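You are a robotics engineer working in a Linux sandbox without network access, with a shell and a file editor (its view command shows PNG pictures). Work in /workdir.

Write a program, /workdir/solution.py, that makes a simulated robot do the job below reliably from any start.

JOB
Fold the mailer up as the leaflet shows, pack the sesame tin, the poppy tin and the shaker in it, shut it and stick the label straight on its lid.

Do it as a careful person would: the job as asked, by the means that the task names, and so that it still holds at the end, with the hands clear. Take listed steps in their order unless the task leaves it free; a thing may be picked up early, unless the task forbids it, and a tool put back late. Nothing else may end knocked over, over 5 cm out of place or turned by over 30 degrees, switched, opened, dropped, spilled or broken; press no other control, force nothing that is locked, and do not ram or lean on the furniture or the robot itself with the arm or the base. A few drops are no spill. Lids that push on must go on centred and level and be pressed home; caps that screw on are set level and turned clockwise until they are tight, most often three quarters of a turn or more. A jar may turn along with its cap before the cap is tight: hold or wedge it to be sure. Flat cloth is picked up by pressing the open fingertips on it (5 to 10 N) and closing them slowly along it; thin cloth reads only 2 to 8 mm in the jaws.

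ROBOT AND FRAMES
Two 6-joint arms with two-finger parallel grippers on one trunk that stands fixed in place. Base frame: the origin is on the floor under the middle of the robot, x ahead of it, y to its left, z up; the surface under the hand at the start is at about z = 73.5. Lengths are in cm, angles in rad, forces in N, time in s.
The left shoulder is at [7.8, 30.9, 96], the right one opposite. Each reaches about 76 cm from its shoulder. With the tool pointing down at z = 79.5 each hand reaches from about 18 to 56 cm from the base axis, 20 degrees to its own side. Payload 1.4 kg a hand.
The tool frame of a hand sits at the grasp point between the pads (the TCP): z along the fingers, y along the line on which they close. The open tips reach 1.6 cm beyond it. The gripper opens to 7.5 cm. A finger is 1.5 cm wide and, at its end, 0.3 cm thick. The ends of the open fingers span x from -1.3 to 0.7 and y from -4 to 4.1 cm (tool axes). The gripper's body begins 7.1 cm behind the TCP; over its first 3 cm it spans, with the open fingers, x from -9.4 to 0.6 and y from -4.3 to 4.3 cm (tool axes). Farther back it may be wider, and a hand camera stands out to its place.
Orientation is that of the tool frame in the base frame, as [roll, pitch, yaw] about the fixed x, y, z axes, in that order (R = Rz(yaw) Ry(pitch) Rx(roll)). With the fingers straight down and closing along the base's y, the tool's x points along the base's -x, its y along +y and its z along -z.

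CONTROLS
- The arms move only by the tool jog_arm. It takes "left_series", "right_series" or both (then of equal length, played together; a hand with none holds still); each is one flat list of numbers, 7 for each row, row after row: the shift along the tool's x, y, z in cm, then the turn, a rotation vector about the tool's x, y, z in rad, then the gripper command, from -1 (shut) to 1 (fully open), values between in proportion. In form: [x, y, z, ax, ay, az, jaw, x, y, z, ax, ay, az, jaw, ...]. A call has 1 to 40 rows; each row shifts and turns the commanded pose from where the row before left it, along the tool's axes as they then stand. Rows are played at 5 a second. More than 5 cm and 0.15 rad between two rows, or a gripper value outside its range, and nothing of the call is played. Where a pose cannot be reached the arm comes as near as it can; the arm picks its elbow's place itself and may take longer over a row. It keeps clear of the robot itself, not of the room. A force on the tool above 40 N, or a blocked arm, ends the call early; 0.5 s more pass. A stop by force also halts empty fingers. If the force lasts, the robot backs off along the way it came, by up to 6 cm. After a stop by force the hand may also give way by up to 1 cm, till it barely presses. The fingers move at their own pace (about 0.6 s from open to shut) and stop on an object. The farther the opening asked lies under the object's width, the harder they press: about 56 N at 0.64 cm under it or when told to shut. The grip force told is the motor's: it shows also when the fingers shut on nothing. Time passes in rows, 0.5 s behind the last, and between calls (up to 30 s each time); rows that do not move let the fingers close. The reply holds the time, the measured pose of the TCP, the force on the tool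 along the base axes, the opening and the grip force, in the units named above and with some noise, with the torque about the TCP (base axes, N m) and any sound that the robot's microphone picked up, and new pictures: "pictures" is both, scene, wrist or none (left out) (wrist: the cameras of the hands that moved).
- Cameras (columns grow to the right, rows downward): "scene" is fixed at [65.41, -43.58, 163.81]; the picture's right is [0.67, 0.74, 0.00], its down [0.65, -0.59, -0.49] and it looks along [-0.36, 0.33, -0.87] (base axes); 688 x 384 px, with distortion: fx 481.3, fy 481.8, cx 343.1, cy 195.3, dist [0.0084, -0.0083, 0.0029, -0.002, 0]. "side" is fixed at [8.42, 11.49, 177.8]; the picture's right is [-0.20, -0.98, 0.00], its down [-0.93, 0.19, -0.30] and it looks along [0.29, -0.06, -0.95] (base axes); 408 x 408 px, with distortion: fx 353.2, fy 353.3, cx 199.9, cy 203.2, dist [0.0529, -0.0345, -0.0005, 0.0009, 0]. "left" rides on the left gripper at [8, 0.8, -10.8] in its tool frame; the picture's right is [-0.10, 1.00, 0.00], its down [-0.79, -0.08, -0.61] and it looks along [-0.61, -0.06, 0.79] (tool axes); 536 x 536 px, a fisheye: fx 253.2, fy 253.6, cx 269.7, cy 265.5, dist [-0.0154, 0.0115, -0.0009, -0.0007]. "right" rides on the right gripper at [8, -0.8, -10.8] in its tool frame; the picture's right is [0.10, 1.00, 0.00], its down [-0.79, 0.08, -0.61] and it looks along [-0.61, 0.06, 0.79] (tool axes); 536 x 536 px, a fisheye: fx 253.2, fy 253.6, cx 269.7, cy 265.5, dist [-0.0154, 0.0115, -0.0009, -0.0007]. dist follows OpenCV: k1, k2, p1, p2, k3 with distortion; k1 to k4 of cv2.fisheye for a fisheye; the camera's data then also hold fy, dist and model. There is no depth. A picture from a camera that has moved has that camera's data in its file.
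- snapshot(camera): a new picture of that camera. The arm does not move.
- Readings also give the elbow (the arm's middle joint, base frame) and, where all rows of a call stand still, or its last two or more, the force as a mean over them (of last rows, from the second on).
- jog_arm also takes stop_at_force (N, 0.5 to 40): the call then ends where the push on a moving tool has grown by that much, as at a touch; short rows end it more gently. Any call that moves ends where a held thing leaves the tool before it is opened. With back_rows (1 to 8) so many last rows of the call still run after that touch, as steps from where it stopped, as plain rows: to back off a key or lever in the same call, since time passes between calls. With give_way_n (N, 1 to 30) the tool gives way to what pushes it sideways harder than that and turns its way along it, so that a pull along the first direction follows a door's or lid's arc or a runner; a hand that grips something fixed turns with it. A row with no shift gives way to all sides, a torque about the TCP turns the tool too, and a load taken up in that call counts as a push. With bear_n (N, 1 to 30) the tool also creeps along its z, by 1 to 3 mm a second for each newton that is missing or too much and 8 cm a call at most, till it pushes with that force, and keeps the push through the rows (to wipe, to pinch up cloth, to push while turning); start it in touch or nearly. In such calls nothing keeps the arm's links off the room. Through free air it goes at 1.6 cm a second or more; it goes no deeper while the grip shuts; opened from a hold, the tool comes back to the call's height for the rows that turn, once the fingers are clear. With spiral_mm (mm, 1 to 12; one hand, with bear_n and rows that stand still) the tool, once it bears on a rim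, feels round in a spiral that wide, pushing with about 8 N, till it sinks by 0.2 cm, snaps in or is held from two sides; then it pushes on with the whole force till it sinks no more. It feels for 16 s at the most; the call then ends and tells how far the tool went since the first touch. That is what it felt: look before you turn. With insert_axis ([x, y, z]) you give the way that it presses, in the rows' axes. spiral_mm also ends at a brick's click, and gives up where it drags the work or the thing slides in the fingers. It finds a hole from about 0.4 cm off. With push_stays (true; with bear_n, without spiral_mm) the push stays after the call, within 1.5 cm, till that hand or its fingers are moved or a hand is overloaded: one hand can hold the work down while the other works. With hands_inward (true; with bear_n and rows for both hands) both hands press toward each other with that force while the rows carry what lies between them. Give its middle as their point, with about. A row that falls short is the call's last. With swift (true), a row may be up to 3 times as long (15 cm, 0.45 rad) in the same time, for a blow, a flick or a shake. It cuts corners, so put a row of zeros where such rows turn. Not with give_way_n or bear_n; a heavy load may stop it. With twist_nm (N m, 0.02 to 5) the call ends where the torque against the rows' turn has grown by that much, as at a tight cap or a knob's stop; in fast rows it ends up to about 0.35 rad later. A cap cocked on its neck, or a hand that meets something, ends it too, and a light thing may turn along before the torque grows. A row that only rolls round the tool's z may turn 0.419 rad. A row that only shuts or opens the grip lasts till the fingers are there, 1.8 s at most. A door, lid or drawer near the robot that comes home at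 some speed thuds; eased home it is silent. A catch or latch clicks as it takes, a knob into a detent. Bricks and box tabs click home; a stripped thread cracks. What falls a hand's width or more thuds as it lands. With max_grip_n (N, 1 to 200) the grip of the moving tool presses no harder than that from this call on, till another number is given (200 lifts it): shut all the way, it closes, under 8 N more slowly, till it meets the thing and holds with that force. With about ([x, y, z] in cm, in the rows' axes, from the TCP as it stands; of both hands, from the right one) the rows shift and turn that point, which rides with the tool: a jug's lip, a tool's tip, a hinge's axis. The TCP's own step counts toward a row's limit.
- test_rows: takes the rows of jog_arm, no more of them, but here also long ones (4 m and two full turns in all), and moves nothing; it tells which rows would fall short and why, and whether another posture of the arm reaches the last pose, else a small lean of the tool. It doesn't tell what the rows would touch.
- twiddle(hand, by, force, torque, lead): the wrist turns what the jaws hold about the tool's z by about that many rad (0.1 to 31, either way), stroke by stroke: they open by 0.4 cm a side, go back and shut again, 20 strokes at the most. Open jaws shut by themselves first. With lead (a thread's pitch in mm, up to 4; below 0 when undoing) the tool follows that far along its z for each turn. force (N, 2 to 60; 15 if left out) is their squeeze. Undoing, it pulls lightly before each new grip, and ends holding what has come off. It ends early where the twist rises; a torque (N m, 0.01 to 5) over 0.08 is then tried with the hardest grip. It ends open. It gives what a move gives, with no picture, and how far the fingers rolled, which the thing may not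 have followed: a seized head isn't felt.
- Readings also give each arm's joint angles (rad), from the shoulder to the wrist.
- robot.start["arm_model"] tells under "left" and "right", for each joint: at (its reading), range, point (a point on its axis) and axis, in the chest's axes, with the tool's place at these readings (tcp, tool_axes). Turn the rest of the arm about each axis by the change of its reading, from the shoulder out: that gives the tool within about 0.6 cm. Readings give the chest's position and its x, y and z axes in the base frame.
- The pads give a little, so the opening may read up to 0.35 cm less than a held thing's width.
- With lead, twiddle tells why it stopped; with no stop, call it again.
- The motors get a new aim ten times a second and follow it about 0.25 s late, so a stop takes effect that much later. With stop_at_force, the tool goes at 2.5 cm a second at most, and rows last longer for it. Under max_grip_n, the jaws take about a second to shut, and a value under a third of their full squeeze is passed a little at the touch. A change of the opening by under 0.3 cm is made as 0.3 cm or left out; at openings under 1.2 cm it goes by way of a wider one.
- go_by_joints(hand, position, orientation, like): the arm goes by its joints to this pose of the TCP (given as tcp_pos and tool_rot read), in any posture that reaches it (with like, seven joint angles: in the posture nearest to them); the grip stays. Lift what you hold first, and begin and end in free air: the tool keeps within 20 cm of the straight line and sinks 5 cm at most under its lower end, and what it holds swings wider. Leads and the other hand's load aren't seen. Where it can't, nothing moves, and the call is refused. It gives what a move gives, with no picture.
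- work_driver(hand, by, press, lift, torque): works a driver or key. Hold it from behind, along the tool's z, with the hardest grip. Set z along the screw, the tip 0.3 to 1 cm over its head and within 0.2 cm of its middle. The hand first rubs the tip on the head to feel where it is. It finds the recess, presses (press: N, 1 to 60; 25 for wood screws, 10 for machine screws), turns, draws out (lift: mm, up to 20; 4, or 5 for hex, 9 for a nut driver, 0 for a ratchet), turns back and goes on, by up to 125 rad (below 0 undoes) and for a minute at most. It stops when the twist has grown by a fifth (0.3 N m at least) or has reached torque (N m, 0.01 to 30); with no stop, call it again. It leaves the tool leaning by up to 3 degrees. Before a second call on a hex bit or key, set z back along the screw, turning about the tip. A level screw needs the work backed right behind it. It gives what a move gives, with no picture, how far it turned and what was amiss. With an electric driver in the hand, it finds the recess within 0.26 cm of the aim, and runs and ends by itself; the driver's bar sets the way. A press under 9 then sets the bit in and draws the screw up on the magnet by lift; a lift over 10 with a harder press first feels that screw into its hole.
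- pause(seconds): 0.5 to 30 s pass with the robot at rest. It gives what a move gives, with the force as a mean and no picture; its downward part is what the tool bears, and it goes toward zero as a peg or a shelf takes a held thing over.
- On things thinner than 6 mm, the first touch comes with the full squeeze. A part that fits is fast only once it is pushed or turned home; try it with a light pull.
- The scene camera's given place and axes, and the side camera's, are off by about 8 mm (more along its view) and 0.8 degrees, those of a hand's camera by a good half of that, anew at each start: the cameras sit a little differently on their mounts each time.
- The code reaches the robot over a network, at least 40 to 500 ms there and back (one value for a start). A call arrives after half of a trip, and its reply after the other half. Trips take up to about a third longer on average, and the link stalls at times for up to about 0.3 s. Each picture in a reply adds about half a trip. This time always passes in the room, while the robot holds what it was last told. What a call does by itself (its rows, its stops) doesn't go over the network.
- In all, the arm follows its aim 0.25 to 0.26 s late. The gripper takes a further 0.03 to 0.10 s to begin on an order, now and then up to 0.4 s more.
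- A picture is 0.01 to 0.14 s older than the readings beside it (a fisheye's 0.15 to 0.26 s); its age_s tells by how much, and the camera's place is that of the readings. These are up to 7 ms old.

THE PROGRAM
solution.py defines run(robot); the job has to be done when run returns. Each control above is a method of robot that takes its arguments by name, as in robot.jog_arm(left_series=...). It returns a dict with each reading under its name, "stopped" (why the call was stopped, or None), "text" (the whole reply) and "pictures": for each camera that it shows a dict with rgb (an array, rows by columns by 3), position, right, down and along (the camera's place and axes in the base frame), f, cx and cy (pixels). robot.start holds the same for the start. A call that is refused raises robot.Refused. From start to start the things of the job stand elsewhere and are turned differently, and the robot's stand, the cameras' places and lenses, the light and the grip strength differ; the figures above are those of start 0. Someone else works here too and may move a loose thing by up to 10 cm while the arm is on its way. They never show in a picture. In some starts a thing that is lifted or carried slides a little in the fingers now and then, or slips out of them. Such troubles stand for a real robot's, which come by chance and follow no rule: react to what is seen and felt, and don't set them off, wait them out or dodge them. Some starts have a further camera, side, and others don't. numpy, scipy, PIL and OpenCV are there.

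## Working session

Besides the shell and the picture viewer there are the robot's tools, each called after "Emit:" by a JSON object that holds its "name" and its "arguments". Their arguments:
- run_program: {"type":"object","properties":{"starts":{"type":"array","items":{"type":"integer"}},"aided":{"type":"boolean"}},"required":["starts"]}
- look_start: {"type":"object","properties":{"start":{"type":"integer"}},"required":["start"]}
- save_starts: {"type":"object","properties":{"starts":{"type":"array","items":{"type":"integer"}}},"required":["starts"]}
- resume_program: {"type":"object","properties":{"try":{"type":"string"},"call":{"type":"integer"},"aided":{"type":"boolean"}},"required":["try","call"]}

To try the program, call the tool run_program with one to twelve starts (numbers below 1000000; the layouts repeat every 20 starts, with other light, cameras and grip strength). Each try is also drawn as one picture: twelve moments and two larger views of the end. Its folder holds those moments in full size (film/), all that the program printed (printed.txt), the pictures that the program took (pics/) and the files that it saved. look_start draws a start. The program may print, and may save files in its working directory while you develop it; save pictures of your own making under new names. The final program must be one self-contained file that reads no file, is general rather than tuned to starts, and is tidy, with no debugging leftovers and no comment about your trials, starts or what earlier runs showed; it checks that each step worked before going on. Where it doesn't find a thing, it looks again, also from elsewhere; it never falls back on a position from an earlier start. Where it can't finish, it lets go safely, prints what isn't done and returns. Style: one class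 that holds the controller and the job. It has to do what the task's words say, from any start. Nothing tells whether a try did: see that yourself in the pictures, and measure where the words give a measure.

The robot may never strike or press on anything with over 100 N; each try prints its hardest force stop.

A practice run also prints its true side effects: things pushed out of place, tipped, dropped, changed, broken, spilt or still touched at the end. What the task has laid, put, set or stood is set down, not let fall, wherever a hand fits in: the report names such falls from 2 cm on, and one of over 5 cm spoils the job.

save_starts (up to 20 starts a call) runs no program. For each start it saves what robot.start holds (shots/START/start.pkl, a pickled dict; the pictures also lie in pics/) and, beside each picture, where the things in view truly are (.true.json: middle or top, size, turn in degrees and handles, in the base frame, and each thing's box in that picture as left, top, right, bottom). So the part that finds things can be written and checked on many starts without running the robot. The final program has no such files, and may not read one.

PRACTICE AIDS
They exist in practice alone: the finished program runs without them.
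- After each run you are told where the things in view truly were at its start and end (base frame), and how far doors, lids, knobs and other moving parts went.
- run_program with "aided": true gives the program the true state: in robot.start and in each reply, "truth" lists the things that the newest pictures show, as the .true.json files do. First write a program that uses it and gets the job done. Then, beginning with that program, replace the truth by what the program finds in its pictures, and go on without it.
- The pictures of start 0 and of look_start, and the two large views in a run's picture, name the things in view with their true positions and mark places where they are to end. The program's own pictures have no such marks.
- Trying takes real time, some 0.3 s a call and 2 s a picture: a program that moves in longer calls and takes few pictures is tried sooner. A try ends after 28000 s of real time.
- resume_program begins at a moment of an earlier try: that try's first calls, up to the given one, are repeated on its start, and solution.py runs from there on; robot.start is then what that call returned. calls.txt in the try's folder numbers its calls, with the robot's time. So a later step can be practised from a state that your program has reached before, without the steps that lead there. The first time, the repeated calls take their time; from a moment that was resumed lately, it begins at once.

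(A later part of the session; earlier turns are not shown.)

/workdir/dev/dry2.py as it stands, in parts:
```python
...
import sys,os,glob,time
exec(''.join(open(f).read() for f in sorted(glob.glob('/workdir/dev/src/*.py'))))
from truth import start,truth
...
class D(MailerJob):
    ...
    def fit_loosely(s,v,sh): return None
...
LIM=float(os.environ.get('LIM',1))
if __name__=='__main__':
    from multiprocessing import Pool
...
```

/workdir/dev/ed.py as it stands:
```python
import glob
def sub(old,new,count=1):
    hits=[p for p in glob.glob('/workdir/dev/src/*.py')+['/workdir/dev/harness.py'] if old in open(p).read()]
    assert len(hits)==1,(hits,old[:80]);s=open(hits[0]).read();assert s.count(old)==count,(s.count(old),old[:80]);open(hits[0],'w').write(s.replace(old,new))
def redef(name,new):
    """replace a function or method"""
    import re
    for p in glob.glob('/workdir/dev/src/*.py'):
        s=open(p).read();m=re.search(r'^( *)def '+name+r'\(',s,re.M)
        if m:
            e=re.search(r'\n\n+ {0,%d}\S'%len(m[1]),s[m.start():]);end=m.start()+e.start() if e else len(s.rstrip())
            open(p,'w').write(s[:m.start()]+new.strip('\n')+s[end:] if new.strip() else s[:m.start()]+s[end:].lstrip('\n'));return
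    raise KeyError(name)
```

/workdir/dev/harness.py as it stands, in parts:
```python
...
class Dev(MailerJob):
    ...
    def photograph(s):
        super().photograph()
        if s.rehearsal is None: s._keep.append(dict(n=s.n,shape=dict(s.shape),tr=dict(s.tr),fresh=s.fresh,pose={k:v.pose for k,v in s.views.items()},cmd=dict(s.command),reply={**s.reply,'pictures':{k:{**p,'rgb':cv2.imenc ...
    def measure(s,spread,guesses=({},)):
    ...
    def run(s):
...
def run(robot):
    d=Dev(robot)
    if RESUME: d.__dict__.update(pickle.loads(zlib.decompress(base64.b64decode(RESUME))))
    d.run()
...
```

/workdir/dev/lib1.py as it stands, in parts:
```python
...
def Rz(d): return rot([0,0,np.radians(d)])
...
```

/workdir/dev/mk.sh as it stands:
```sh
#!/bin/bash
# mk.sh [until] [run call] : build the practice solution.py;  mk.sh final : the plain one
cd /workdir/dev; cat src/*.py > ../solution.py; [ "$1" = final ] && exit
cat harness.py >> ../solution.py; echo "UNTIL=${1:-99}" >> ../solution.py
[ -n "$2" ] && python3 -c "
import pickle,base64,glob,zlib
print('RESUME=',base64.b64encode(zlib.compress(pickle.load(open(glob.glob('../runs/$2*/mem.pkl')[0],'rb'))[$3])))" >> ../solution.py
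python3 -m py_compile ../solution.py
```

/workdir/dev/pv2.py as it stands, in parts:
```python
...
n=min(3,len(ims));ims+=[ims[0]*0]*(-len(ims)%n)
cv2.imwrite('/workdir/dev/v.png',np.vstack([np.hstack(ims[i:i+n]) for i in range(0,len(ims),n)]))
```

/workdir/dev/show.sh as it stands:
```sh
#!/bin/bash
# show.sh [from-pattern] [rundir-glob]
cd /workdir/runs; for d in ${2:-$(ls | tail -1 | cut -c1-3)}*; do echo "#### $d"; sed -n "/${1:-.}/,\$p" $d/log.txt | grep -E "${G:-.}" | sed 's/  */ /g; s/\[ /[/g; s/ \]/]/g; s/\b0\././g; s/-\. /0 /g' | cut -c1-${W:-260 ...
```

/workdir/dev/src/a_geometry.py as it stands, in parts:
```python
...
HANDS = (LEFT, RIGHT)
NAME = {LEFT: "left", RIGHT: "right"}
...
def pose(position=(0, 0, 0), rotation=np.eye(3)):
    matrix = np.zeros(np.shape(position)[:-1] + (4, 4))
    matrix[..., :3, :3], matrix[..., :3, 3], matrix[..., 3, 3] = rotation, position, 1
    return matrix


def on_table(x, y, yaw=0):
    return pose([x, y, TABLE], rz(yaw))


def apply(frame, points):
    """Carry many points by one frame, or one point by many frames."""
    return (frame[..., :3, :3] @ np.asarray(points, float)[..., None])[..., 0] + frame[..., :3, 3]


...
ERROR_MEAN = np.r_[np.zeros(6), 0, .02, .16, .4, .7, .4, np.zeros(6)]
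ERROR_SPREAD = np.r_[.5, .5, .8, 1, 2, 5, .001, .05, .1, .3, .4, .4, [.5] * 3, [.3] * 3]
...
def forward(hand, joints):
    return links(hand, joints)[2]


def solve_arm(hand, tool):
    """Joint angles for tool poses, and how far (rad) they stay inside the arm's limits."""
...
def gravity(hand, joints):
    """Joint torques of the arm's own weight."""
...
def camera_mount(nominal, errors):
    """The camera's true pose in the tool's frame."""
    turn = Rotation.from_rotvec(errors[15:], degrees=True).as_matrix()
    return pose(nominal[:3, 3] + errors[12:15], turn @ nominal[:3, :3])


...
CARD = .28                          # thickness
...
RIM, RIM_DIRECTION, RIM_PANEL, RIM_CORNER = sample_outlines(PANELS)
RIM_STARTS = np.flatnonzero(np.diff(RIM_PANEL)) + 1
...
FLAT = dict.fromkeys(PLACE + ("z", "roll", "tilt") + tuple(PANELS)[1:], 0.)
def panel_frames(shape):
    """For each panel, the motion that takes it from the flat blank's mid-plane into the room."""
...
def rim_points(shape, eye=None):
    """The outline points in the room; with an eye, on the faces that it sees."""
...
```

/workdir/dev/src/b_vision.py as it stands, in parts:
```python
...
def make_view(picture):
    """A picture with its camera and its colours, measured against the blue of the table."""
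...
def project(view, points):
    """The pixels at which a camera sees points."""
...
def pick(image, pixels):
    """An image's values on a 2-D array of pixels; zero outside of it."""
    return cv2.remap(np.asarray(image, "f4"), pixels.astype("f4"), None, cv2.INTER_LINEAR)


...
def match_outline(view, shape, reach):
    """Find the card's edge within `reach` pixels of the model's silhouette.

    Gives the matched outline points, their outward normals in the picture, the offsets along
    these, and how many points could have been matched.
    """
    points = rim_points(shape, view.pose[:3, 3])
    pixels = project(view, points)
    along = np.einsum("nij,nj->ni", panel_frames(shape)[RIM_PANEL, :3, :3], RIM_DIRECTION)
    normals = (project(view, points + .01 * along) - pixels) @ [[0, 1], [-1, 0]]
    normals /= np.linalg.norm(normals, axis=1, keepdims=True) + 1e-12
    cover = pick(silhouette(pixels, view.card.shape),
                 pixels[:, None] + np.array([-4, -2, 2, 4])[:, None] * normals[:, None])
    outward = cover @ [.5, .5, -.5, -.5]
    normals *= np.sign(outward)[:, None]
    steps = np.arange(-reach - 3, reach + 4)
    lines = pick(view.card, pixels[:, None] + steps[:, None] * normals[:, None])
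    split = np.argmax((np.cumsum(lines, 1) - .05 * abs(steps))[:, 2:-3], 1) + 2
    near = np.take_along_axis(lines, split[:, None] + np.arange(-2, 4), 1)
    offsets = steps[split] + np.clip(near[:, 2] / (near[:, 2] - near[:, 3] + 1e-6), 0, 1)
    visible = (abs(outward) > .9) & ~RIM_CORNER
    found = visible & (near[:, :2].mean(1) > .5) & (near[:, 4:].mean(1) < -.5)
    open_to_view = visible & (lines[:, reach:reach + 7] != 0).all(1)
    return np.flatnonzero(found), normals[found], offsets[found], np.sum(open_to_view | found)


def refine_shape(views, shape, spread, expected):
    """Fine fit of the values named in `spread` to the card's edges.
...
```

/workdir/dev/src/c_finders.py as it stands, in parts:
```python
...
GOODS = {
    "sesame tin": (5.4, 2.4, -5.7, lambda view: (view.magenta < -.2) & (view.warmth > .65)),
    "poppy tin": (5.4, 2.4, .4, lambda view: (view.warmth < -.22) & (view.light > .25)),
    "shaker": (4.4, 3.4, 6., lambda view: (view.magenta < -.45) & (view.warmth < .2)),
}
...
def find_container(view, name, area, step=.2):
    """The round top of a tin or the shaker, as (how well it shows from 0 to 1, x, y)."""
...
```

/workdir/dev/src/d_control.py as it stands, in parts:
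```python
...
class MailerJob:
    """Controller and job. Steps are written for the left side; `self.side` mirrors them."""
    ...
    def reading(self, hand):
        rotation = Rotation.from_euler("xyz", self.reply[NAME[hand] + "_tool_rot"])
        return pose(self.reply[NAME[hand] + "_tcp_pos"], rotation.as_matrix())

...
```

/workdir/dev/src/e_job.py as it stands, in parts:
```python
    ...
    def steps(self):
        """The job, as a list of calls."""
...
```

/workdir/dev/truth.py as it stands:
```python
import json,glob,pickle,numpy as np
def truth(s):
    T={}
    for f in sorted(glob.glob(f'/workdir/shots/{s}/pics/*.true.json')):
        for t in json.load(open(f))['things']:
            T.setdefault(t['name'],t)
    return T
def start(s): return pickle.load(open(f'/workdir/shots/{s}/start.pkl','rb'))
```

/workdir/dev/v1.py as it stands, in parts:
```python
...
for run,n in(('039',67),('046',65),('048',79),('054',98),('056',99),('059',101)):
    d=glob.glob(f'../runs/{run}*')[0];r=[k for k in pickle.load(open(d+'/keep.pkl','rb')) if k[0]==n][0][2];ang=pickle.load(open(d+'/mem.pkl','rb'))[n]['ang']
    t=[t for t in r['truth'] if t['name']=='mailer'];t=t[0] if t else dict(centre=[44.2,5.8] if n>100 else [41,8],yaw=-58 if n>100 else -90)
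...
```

```bash
cd /workdir/dev; cat > vt.py <<'E'
"""offline helpers"""
import pickle,glob,time,sys,os
exec(''.join(open(f).read() for f in sorted(glob.glob('/workdir/dev/src/*.py')))+open('/workdir/dev/harness.py').read())
np.set_printoptions(precision=2,suppress=True,linewidth=200)
inv=np.linalg.inv
def rundir(r): return sorted(glob.glob(f'/workdir/runs/{r}') or glob.glob(f'/workdir/runs/{r}*'))[0] if ':' not in r else '/workdir/runs/%s_start%s'%tuple(r.split(':'))
def keep(r): return {k['n']:k for k in pickle.load(open(rundir(r)+'/keep.pkl','rb'))}
def mem(r): return {n:pickle.loads(m) for n,m in pickle.load(open(rundir(r)+'/mem.pkl','rb')).items()}
def read(r,h): return pose(r[NAME[h]+'_tcp_pos'],Rotation.from_euler('xyz',r[NAME[h]+'_tool_rot']).as_matrix())
def view(k,c):
    p=k['reply']['pictures'][NAME.get(c,c)];v=make_view({**p,'rgb':cv2.imdecode(p['rgb'],1)})
    if c in HANDS: v.mount=inv(read(k['reply'],c))@v.pose;v.joints=solve_arm(c,read(k['reply'],c))[0];v.hand=c
    v.pose=k['pose'][c];return v
def draw(v,shape=None,S=400,cls=False,c=None):
    im=np.ascontiguousarray(v.rgb.clip(0,255).astype('u1')[...,::-1]) if not cls else cv2.cvtColor((v.card*100+128).astype('u1'),cv2.COLOR_GRAY2BGR)
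    o=np.zeros(2);n=536
    if not v.fisheye: n=260;o=np.clip(project(v,np.array([*(c if c is not None else [shape['x']+3,shape['y']]),78])).astype(int)-130,0,[688-n,384-n]);im=im[o[1]:o[1]+n,o[0]:o[0]+n]
    im=cv2.resize(im,(S,S),interpolation=cv2.INTER_AREA if S<n else cv2.INTER_CUBIC);f=lambda p:np.rint(((p-o+.5)*S/n-.5)*16).astype('i4')
    if shape:
        px=project(v,rim_points(shape,v.pose[:3,3]));cv2.polylines(im,np.split(f(px),RIM_STARTS),True,(0,255,255),1,cv2.LINE_AA,4)
        i,nn,off,_=match_outline(v,shape,3)
        for p in f(px[i]+nn*off[:,None]): cv2.circle(im,tuple(map(int,p)),24,(0,200,0),-1,cv2.LINE_AA,4)
    return im
def sheet(ims,n=3,f='/workdir/dev/v.png'):
    ims=list(ims);n=min(n,len(ims));ims+=[ims[0]*0]*(-len(ims)%n);cv2.imwrite(f,np.vstack([np.hstack(ims[i:i+n]) for i in range(0,len(ims),n)]))
if __name__=='__main__':
    # vt.py run[:start] 12l 12R 14s ... (capital = with model)
    ims=[]
    for a in sys.argv[1:]:
        if a[-1].isdigit(): K=keep(a);continue
        k=K[int(a[:-1])];sh=k.get('fit',k['shape']);im=draw(view(k,{'l':1,'r':-1,'s':'scene'}[a[-1].lower()]),sh if a[-1].isupper() else None,int(os.environ.get('S',400)),c=[sh['x']+3,sh['y']]);cv2.putText(im,a,(4,16),0,.5,(0,255,255),1);ims.append(im)
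    sheet(ims,int(os.environ.get('C',3)))
E
cat > t4.py <<'E'
from vt import *
K=keep('060')
for n,k in K.items():
    if n>10 and (n>82 or n%5==0):
        v=view(k,1);print(n,*[np.array(find_container(v,g,(16,82,-30,64))) for g in GOODS])
for h in HANDS:
    D=np.array([solve_arm(h,k['cmd'][h])[0]-solve_arm(h,read(k['reply'],h))[0] for k in K.values()])*1e3;D=D[abs(D).max(1)<40]
    for part in np.array_split(D,3): print(h,part.mean(0).round(),part.std(0).round())
E
python3 t4.py; python3 vt.py 060 102l 103l 103s
```

```text
15 [  0.  16. -30.] [ 0.76 54.   18.4 ] [ 0.19 44.4  26.  ]
20 [  0.  16. -30.] [ 0.77 54.   18.4 ] [ 0.19 44.2  26.  ]
25 [ -0.  16. -30.] [ -0.  16. -30.] [ 0.19 40.4  26.2 ]
30 [ 0.85 65.8  25.4 ] [ -0.  16. -30.] [ 0.71 45.2  28.  ]
35 [ 0.69 64.2  25.2 ] [ 0.75 54.2  49.  ] [ 0.35 44.4  27.6 ]
40 [ 0.3 65.6 25. ] [  0.  16. -30.] [  0.  16. -30.]
65 [ 0.84 65.   25.4 ] [ 0.75 53.8  49.4 ] [ 0.52 41.2  46.6 ]
75 [ 0.84 65.6  25.4 ] [ 0.77 54.4  49.4 ] [ 0.52 43.8  49.6 ]
83 [ 0.85 64.8  25.4 ] [ 0.74 53.6  49.4 ] [ 0.52 43.4  49.6 ]
84 [ 0.83 66.   25.  ] [ -0.  16. -30.] [ -0.  16. -30.]
87 [ 0.92 32.8  49.2 ] [ 0.76 53.8  49.2 ] [ 0.53 43.6  49.4 ]
88 [ 0.9 32.6 49.4] [ -0.  16. -30.] [ 0.47 38.4  47.8 ]
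90 [  0.34  37.6  -11.4 ] [  0.  16. -30.] [ -0.  16. -30.]
93 [ 0.92 45.4   3.6 ] [ 0.77 53.8  49.4 ] [ 0.63 43.8  49.6 ]
94 [ 0.91 45.4   3.6 ] [ 0.75 54.   49.2 ] [ 0.62 43.8  49.6 ]
96 [ 0.91 43.   -0.8 ] [ 0.74 54.   49.2 ] [ 0.55 41.4  46.4 ]
97 [  0.  16. -30.] [ 0.78 54.6  49.8 ] [  0.  16. -30.]
99 [ 0.27 43.4  -1.2 ] [ 0.45 41.4  -9.  ] [  0.  16. -30.]
102 [ 0.93 43.   -0.6 ] [ 0.89 40.6   6.8 ] [ 0.54 41.2  46.2 ]
103 [  0.  16. -30.] [  0.  16. -30.] [ 0.62 43.6  49.6 ]
105 [ 0.92 42.8  -0.6 ] [ 0.88 40.6   6.8 ] [ 0.53 41.4  46.4 ]
106 [  0.  16. -30.] [  0.  16. -30.] [ 0.59 43.6  49.8 ]
108 [ 0.92 42.8  -0.6 ] [ 0.89 40.6   6.8 ] [ 0.53 41.2  46.2 ]
109 [ -0.  16. -30.] [ -0.  16. -30.] [ 0.63 43.6  49.6 ]
111 [ 0.92 42.8  -0.8 ] [ 0.89 40.6   6.8 ] [ 0.53 41.2  46.4 ]
112 [  0.  16. -30.] [  0.  16. -30.] [ 0.58 43.6  49.6 ]
114 [ 0.92 43.   -0.8 ] [ 0.89 40.6   6.8 ] [ 0.53 41.4  46.4 ]
115 [  0.  16. -30.] [  0.  16. -30.] [ 0.58 43.6  49.6 ]
117 [ 0.91 42.8  -0.6 ] [ 0.89 40.6   6.8 ] [ 0.54 41.2  46.2 ]
1 [-2.  1.  2. -3.  0. -0.] [4. 7. 7. 8. 5. 3.]
1 [-4.  2.  1. -2. -1.  2.] [3. 6. 6. 7. 6. 5.]
1 [-3.  1.  8. -6.  1.  3.] [4. 8. 6. 6. 4. 3.]
-1 [-2.  4. -5.  3.  1. -2.] [3. 6. 9. 9. 6. 5.]
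-1 [ -4.  12. -11.   4.   3.  -1.] [2. 7. 7. 6. 5. 6.]
-1 [-0. 11. -3. -3. -2.  1.] [2. 4. 6. 8. 4. 4.]
```

View /workdir/dev/v.png

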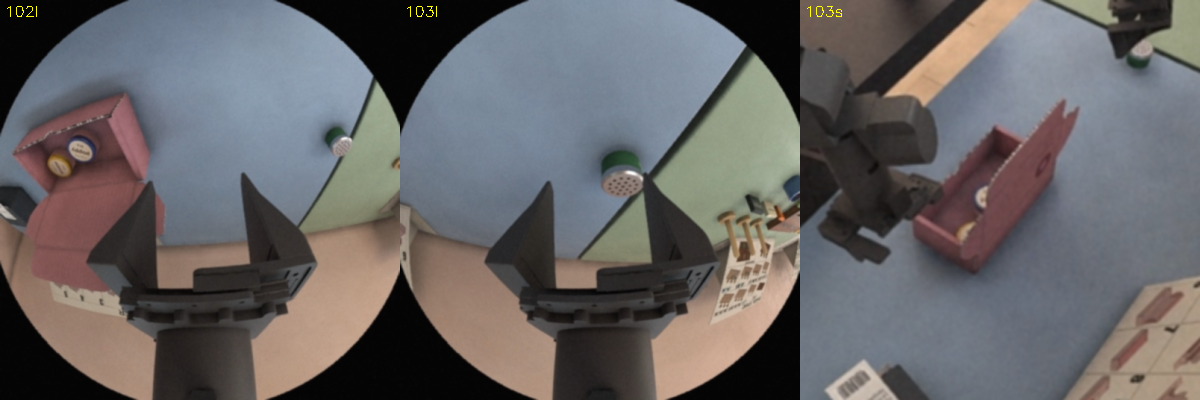

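```bash
cd /workdir/dev
cat > t5.py <<'E'
from vt import *
K=keep('060');true=np.array([28.3,-1.7,1.35]);shape={**FLAT,'x':28,'y':-1.7,'yaw':1.35};V=[];ims=[]
for n in range(1,11):
    for h in HANDS:
        v=view(K[n],h);seen=MailerJob.fit_loosely(None,v,shape)
        if not seen: print('none',n,h);continue
        seen=refine_shape([v],seen,dict(x=30,y=30,yaw=80,z=10,roll=20,tilt=20),seen).shape
        i,nn,off,_=match_outline(v,seen,3);v.i=i;v.n=nn;v.px=project(v,rim_points(seen,v.pose[:3,3])[i])+nn*off[:,None];v.load=gravity(h,v.joints);V.append(v);v.off=off
        if h>0: print(n,len(i),np.median(off).round(2),off.std().round(2),np.array([seen[k] for k in('x','y','yaw','z','roll','tilt')]))
N2=np.cross(RIM_DIRECTION,Z)
def res(x,fix,extra):
    o=[];P=RIM*[1+x[39]*.01,1+x[40]*.01,1]+(CARD+x[41])*Z
    for v in V:
        e=ERROR_MEAN+ERROR_SPREAD*(x[3:21] if v.hand>0 else x[21:39]);v.pose=forward(v.hand,v.joints+np.radians(e[:6]+e[6:12]*v.load))@camera_mount(v.mount,e)
        o.append(np.sum((project(v,apply(on_table(*x[:3]),P[v.i]))-v.px)*v.n,1)+x[42])
    return o if fix is None else np.r_[np.concatenate(o)*.3,x[3:39],(x[:3]-true)*fix,x[39:]*extra]
for fix,extra in((0,[1e3]*4),(0,[1e3,1e3,1e3,0]),(0,[0]*4),(100,[0]*4)):
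    r=least_squares(res,np.r_[true,np.zeros(40)],args=(fix,extra),method='lm',xtol=1e-4);x=r.x;R=res(x,None,0)
    print(round(r.cost,1),x[:3]-true,x[39:],np.concatenate(R).std().round(2));print(' ',ERROR_MEAN+ERROR_SPREAD*x[3:21]);print(' ',ERROR_MEAN+ERROR_SPREAD*x[21:39])
S=np.zeros(len(RIM));C=S*0;O=np.zeros((len(RIM),3))
for v,r in zip(V,R):
    P=apply(on_table(*x[:3]),RIM[v.i]+CARD*Z);g=np.sum((project(v,P+.01*N2[v.i])-project(v,P))*v.n,1)/.01;S[v.i]-=r*g;C[v.i]+=g*g
im=np.full((800,1000,3),255,'u1');f=lambda p:(int(500-p[1]*19),int(560-p[0]*19))
for p,n,s,c in zip(RIM,N2,S,C):
    cv2.circle(im,f(p),1,(0,0,0),-1)
    if c>100: cv2.line(im,f(p),f(p+n*s/c*10),(0,0,255),2)
cv2.imwrite('v.png',cv2.resize(im,None,fx=.7,fy=.7,interpolation=cv2.INTER_AREA))
E
python3 t5.py
```

```text
1 141 0.15 0.66 [24.14 -1.65 -7.34  0.03 -2.13  1.6 ]
2 174 0.15 0.7 [25.55 -2.48 -6.11  0.73 -5.    1.73]
3 167 0.01 1.93 [26.97 -1.33 -5.74  0.63 -1.19 -8.17]
4 103 0.1 0.93 [25.57  0.95 -6.93 -1.61  2.4   9.87]
5 162 0.04 1.22 [27.04 -1.13 -5.26  0.84 -2.16 -7.44]
6 90 0.03 0.67 [24.03  0.87 -7.47 -0.85 -0.5   0.43]
7 91 0.52 1.15 [23.44 -0.98 -6.85 -0.31 -0.43  4.34]
8 151 0.19 0.89 [25.55 -0.92 -7.34 -0.47 -1.38  3.1 ]
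9 167 0.0 1.53 [27.02 -1.51 -6.46  0.82 -0.88 -5.83]
10 137 0.24 0.77 [24.64 -1.42 -6.94 -0.01 -1.85  1.99]
137.7 [-0.61 -0.02  0.44] [-0.  0. -0.  0.] 0.95
  [-0.05 -1.2   1.15 -0.17  1.74  8.9   0.    0.03  0.13  0.39  0.26  0.4  -0.11  0.34 -0.27 -0.37  0.08 -0.06]
  [ 0.41 -1.31  0.71 -0.57 -0.01  0.09  0.    0.05  0.07  0.38  0.09  0.4  -0.02  0.6  -0.61 -0.14 -0.13 -0.05]
121.0 [-0.62 -0.02  0.44] [-0.    0.   -0.    0.68] 0.89
  [-0.15 -1.25  1.33 -0.08  1.72  8.83  0.    0.02  0.1   0.32  0.04  0.4  -0.07  0.4  -0.34 -0.27  0.04 -0.07]
  [ 0.29 -1.3   0.88 -0.46 -0.03 -0.    0.    0.04  0.04  0.29 -0.14  0.4   0.03  0.54 -0.7  -0.25 -0.18 -0.04]
111.5 [-0.66 -0.01  0.42] [-0.83 -0.49 -0.41  0.88] 0.86
  [-0.12 -1.02  1.54 -0.92  1.57  8.8   0.    0.03  0.19  0.32  0.44  0.4  -0.08  0.4  -0.19 -0.27 -0.02 -0.07]
  [ 0.33 -1.1   1.09 -1.32 -0.19  0.01  0.    0.05  0.13  0.31  0.27  0.4   0.02  0.54 -0.55 -0.23 -0.23 -0.04]
156.0 [-0.01 -0.    0.  ] [-0.75 -0.56 -0.33  0.85] 1.06
  [-0.09  0.4   0.52 -0.61  2.01  8.56  0.   -0.02  0.05  0.54 -0.17  0.4  -0.14  0.46 -0.33 -0.14  0.23 -0.07]
  [-0.02 -0.37  0.02 -0.87 -0.15  0.12  0.    0.02  0.09  0.55  0.24  0.4   0.03  0.55 -0.44 -0.19 -0.13 -0.04]
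```

View /workdir/dev/v.png

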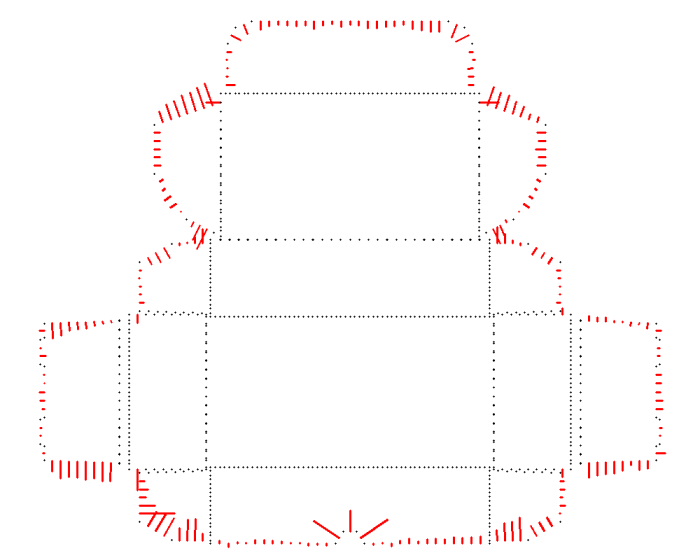

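```bash
cd /workdir/dev; cat > t6.py <<'E'
from vt import *
K=keep('060');shape={**FLAT,'x':28,'y':-1.7,'yaw':1.35};ims=[]
for n,h in((2,-1),(5,-1)):
    v=view(K[n],h);seen=MailerJob.fit_loosely(None,v,shape);seen=refine_shape([v],seen,dict(x=30,y=30,yaw=80,z=10,roll=20,tilt=20),seen).shape
    st=.033;u=np.arange(-13,29.5,st);w=np.arange(3,-25,-st);P=np.stack(np.broadcast_arrays(u[None],w[:,None],.14),-1);px=project(v,apply(panel_frames(seen)[0],P))
    raw=cv2.imdecode(K[n]['reply']['pictures'][NAME[h]]['rgb'],1)
    im=np.ascontiguousarray(cv2.remap(raw,px.astype('f4'),None,cv2.INTER_CUBIC)[...,::-1]);c=pick(v.card,px)>0;im[cv2.morphologyEx(c.astype('u1'),cv2.MORPH_GRADIENT,np.ones((2,2)))>0]=(0,160,0)
    for p in RIM: cv2.circle(im,(int(round((p[0]+13)/st)),int(round((3-p[1])/st))),2,(0,255,255),-1)
    ims.append(im)
k=int(19/st);cv2.imwrite('v.png',np.hstack([ims[0][:,:k],ims[1][:,k:]]))
E
python3 t6.py
```

```text
(no output)
```

View /workdir/dev/v.png

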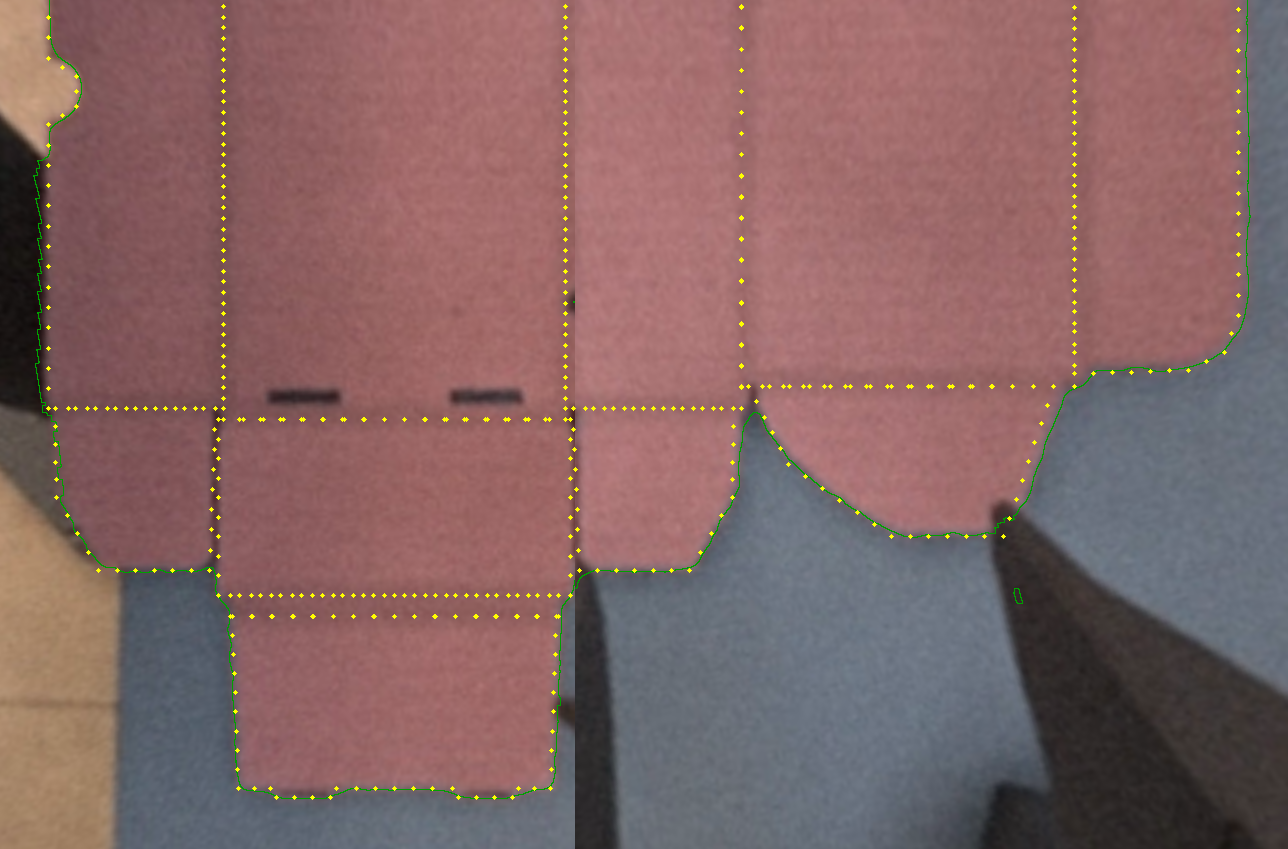

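```bash
cd /workdir/dev; python3 - <<'E'
from ed import *
sub('''    near = np.take_along_axis(lines, split[:, None] + np.arange(-2, 4), 1)
    offsets = steps[split] + np.clip(near[:, 2] / (near[:, 2] - near[:, 3] + 1e-6), 0, 1)
''','''    near = np.take_along_axis(lines, split[:, None] + np.arange(-2, 4), 1)
    across = steps[split, None] + np.arange(-5, 5)
    tint = pick(view.rgb, pixels[:, None] + across[..., None] * normals[:, None]) @ [1, -2, 1]
    inside, outside = tint[:, :2].mean(1), tint[:, -2:].mean(1)
    filled = (tint[:, 2:-2].mean(1) - outside) / np.maximum(inside - outside, 5)
    offsets = steps[split] - 3.5 + 6 * np.clip(filled, 0, 1)
''')
from truth import *
import collections
from lib1 import Rz
D=collections.defaultdict(list)
for s in range(20):
    T=truth(s);m=T['mailer']
    for k,t in T.items():
        if 'pivot' in t: f=lambda p:((np.array(p)-m['centre'])@Rz(m['yaw']+90))[:2]*[1,-1 if 'right' in k else 1];D[k.replace('left ','').replace('right ','')].append(np.r_[f(t['pivot']),f(t['centre'])])
for k,v in D.items(): print(k,len(v),np.round(np.mean(v,0),2).tolist())
E
python3 t5.py | tail -12
```

```text
mailer outer wall 31 [-0.01, 10.83, -0.01, 13.75]
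mailer back ear 29 [8.63, 10.48, 8.42, 12.98]
mailer wall top 32 [-0.01, 16.62, -0.0, 16.99]
mailer back wall 13 [5.64, 0.01, 8.56, 0.02]
mailer front ear 26 [-8.64, 10.48, -8.43, 12.98]
mailer inner wall 28 [-0.01, 17.32, -0.01, 20.16]
mailer front wall 17 [-5.65, -0.0, -8.53, -0.01]
mailer lid wing 13 [16.77, 9.71, 17.01, 11.83]
mailer lid 8 [11.45, 0.0, 16.95, 0.03]
120.3 [-0.6  -0.01  0.46] [-0. -0. -0.  0.] 0.89
  [-0.15 -1.21  1.32 -0.14  1.75  8.82  0.    0.03  0.1   0.36  0.1   0.4  -0.09  0.38 -0.32 -0.29  0.08 -0.07]
  [ 0.31 -1.34  0.96 -0.66  0.   -0.    0.    0.04  0.05  0.29 -0.08  0.4   0.02  0.56 -0.69 -0.23 -0.14 -0.04]
119.3 [-0.61 -0.01  0.46] [-0.   -0.   -0.    0.17] 0.88
  [-0.18 -1.22  1.37 -0.12  1.74  8.81  0.    0.02  0.09  0.34  0.05  0.4  -0.08  0.39 -0.34 -0.27  0.07 -0.07]
  [ 0.28 -1.34  1.   -0.64 -0.   -0.03  0.    0.04  0.04  0.27 -0.14  0.4   0.03  0.54 -0.71 -0.26 -0.15 -0.04]
111.0 [-0.64  0.    0.45] [-0.76 -0.6  -0.39  0.38] 0.86
  [-0.15 -0.97  1.51 -0.89  1.6   8.8   0.    0.03  0.18  0.34  0.45  0.4  -0.09  0.39 -0.18 -0.29  0.01 -0.07]
  [ 0.33 -1.12  1.13 -1.42 -0.16  0.01  0.    0.05  0.13  0.3   0.27  0.4   0.01  0.56 -0.55 -0.22 -0.2  -0.04]
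153.5 [-0.01 -0.    0.  ] [-0.68 -0.66 -0.32  0.35] 1.05
  [-0.09  0.43  0.5  -0.6   2.03  8.56  0.   -0.02  0.04  0.57 -0.15  0.4  -0.14  0.45 -0.31 -0.16  0.26 -0.07]
  [-0.04 -0.45  0.12 -0.99 -0.13  0.12  0.    0.02  0.1   0.53  0.26  0.4   0.03  0.57 -0.45 -0.18 -0.11 -0.04]
```

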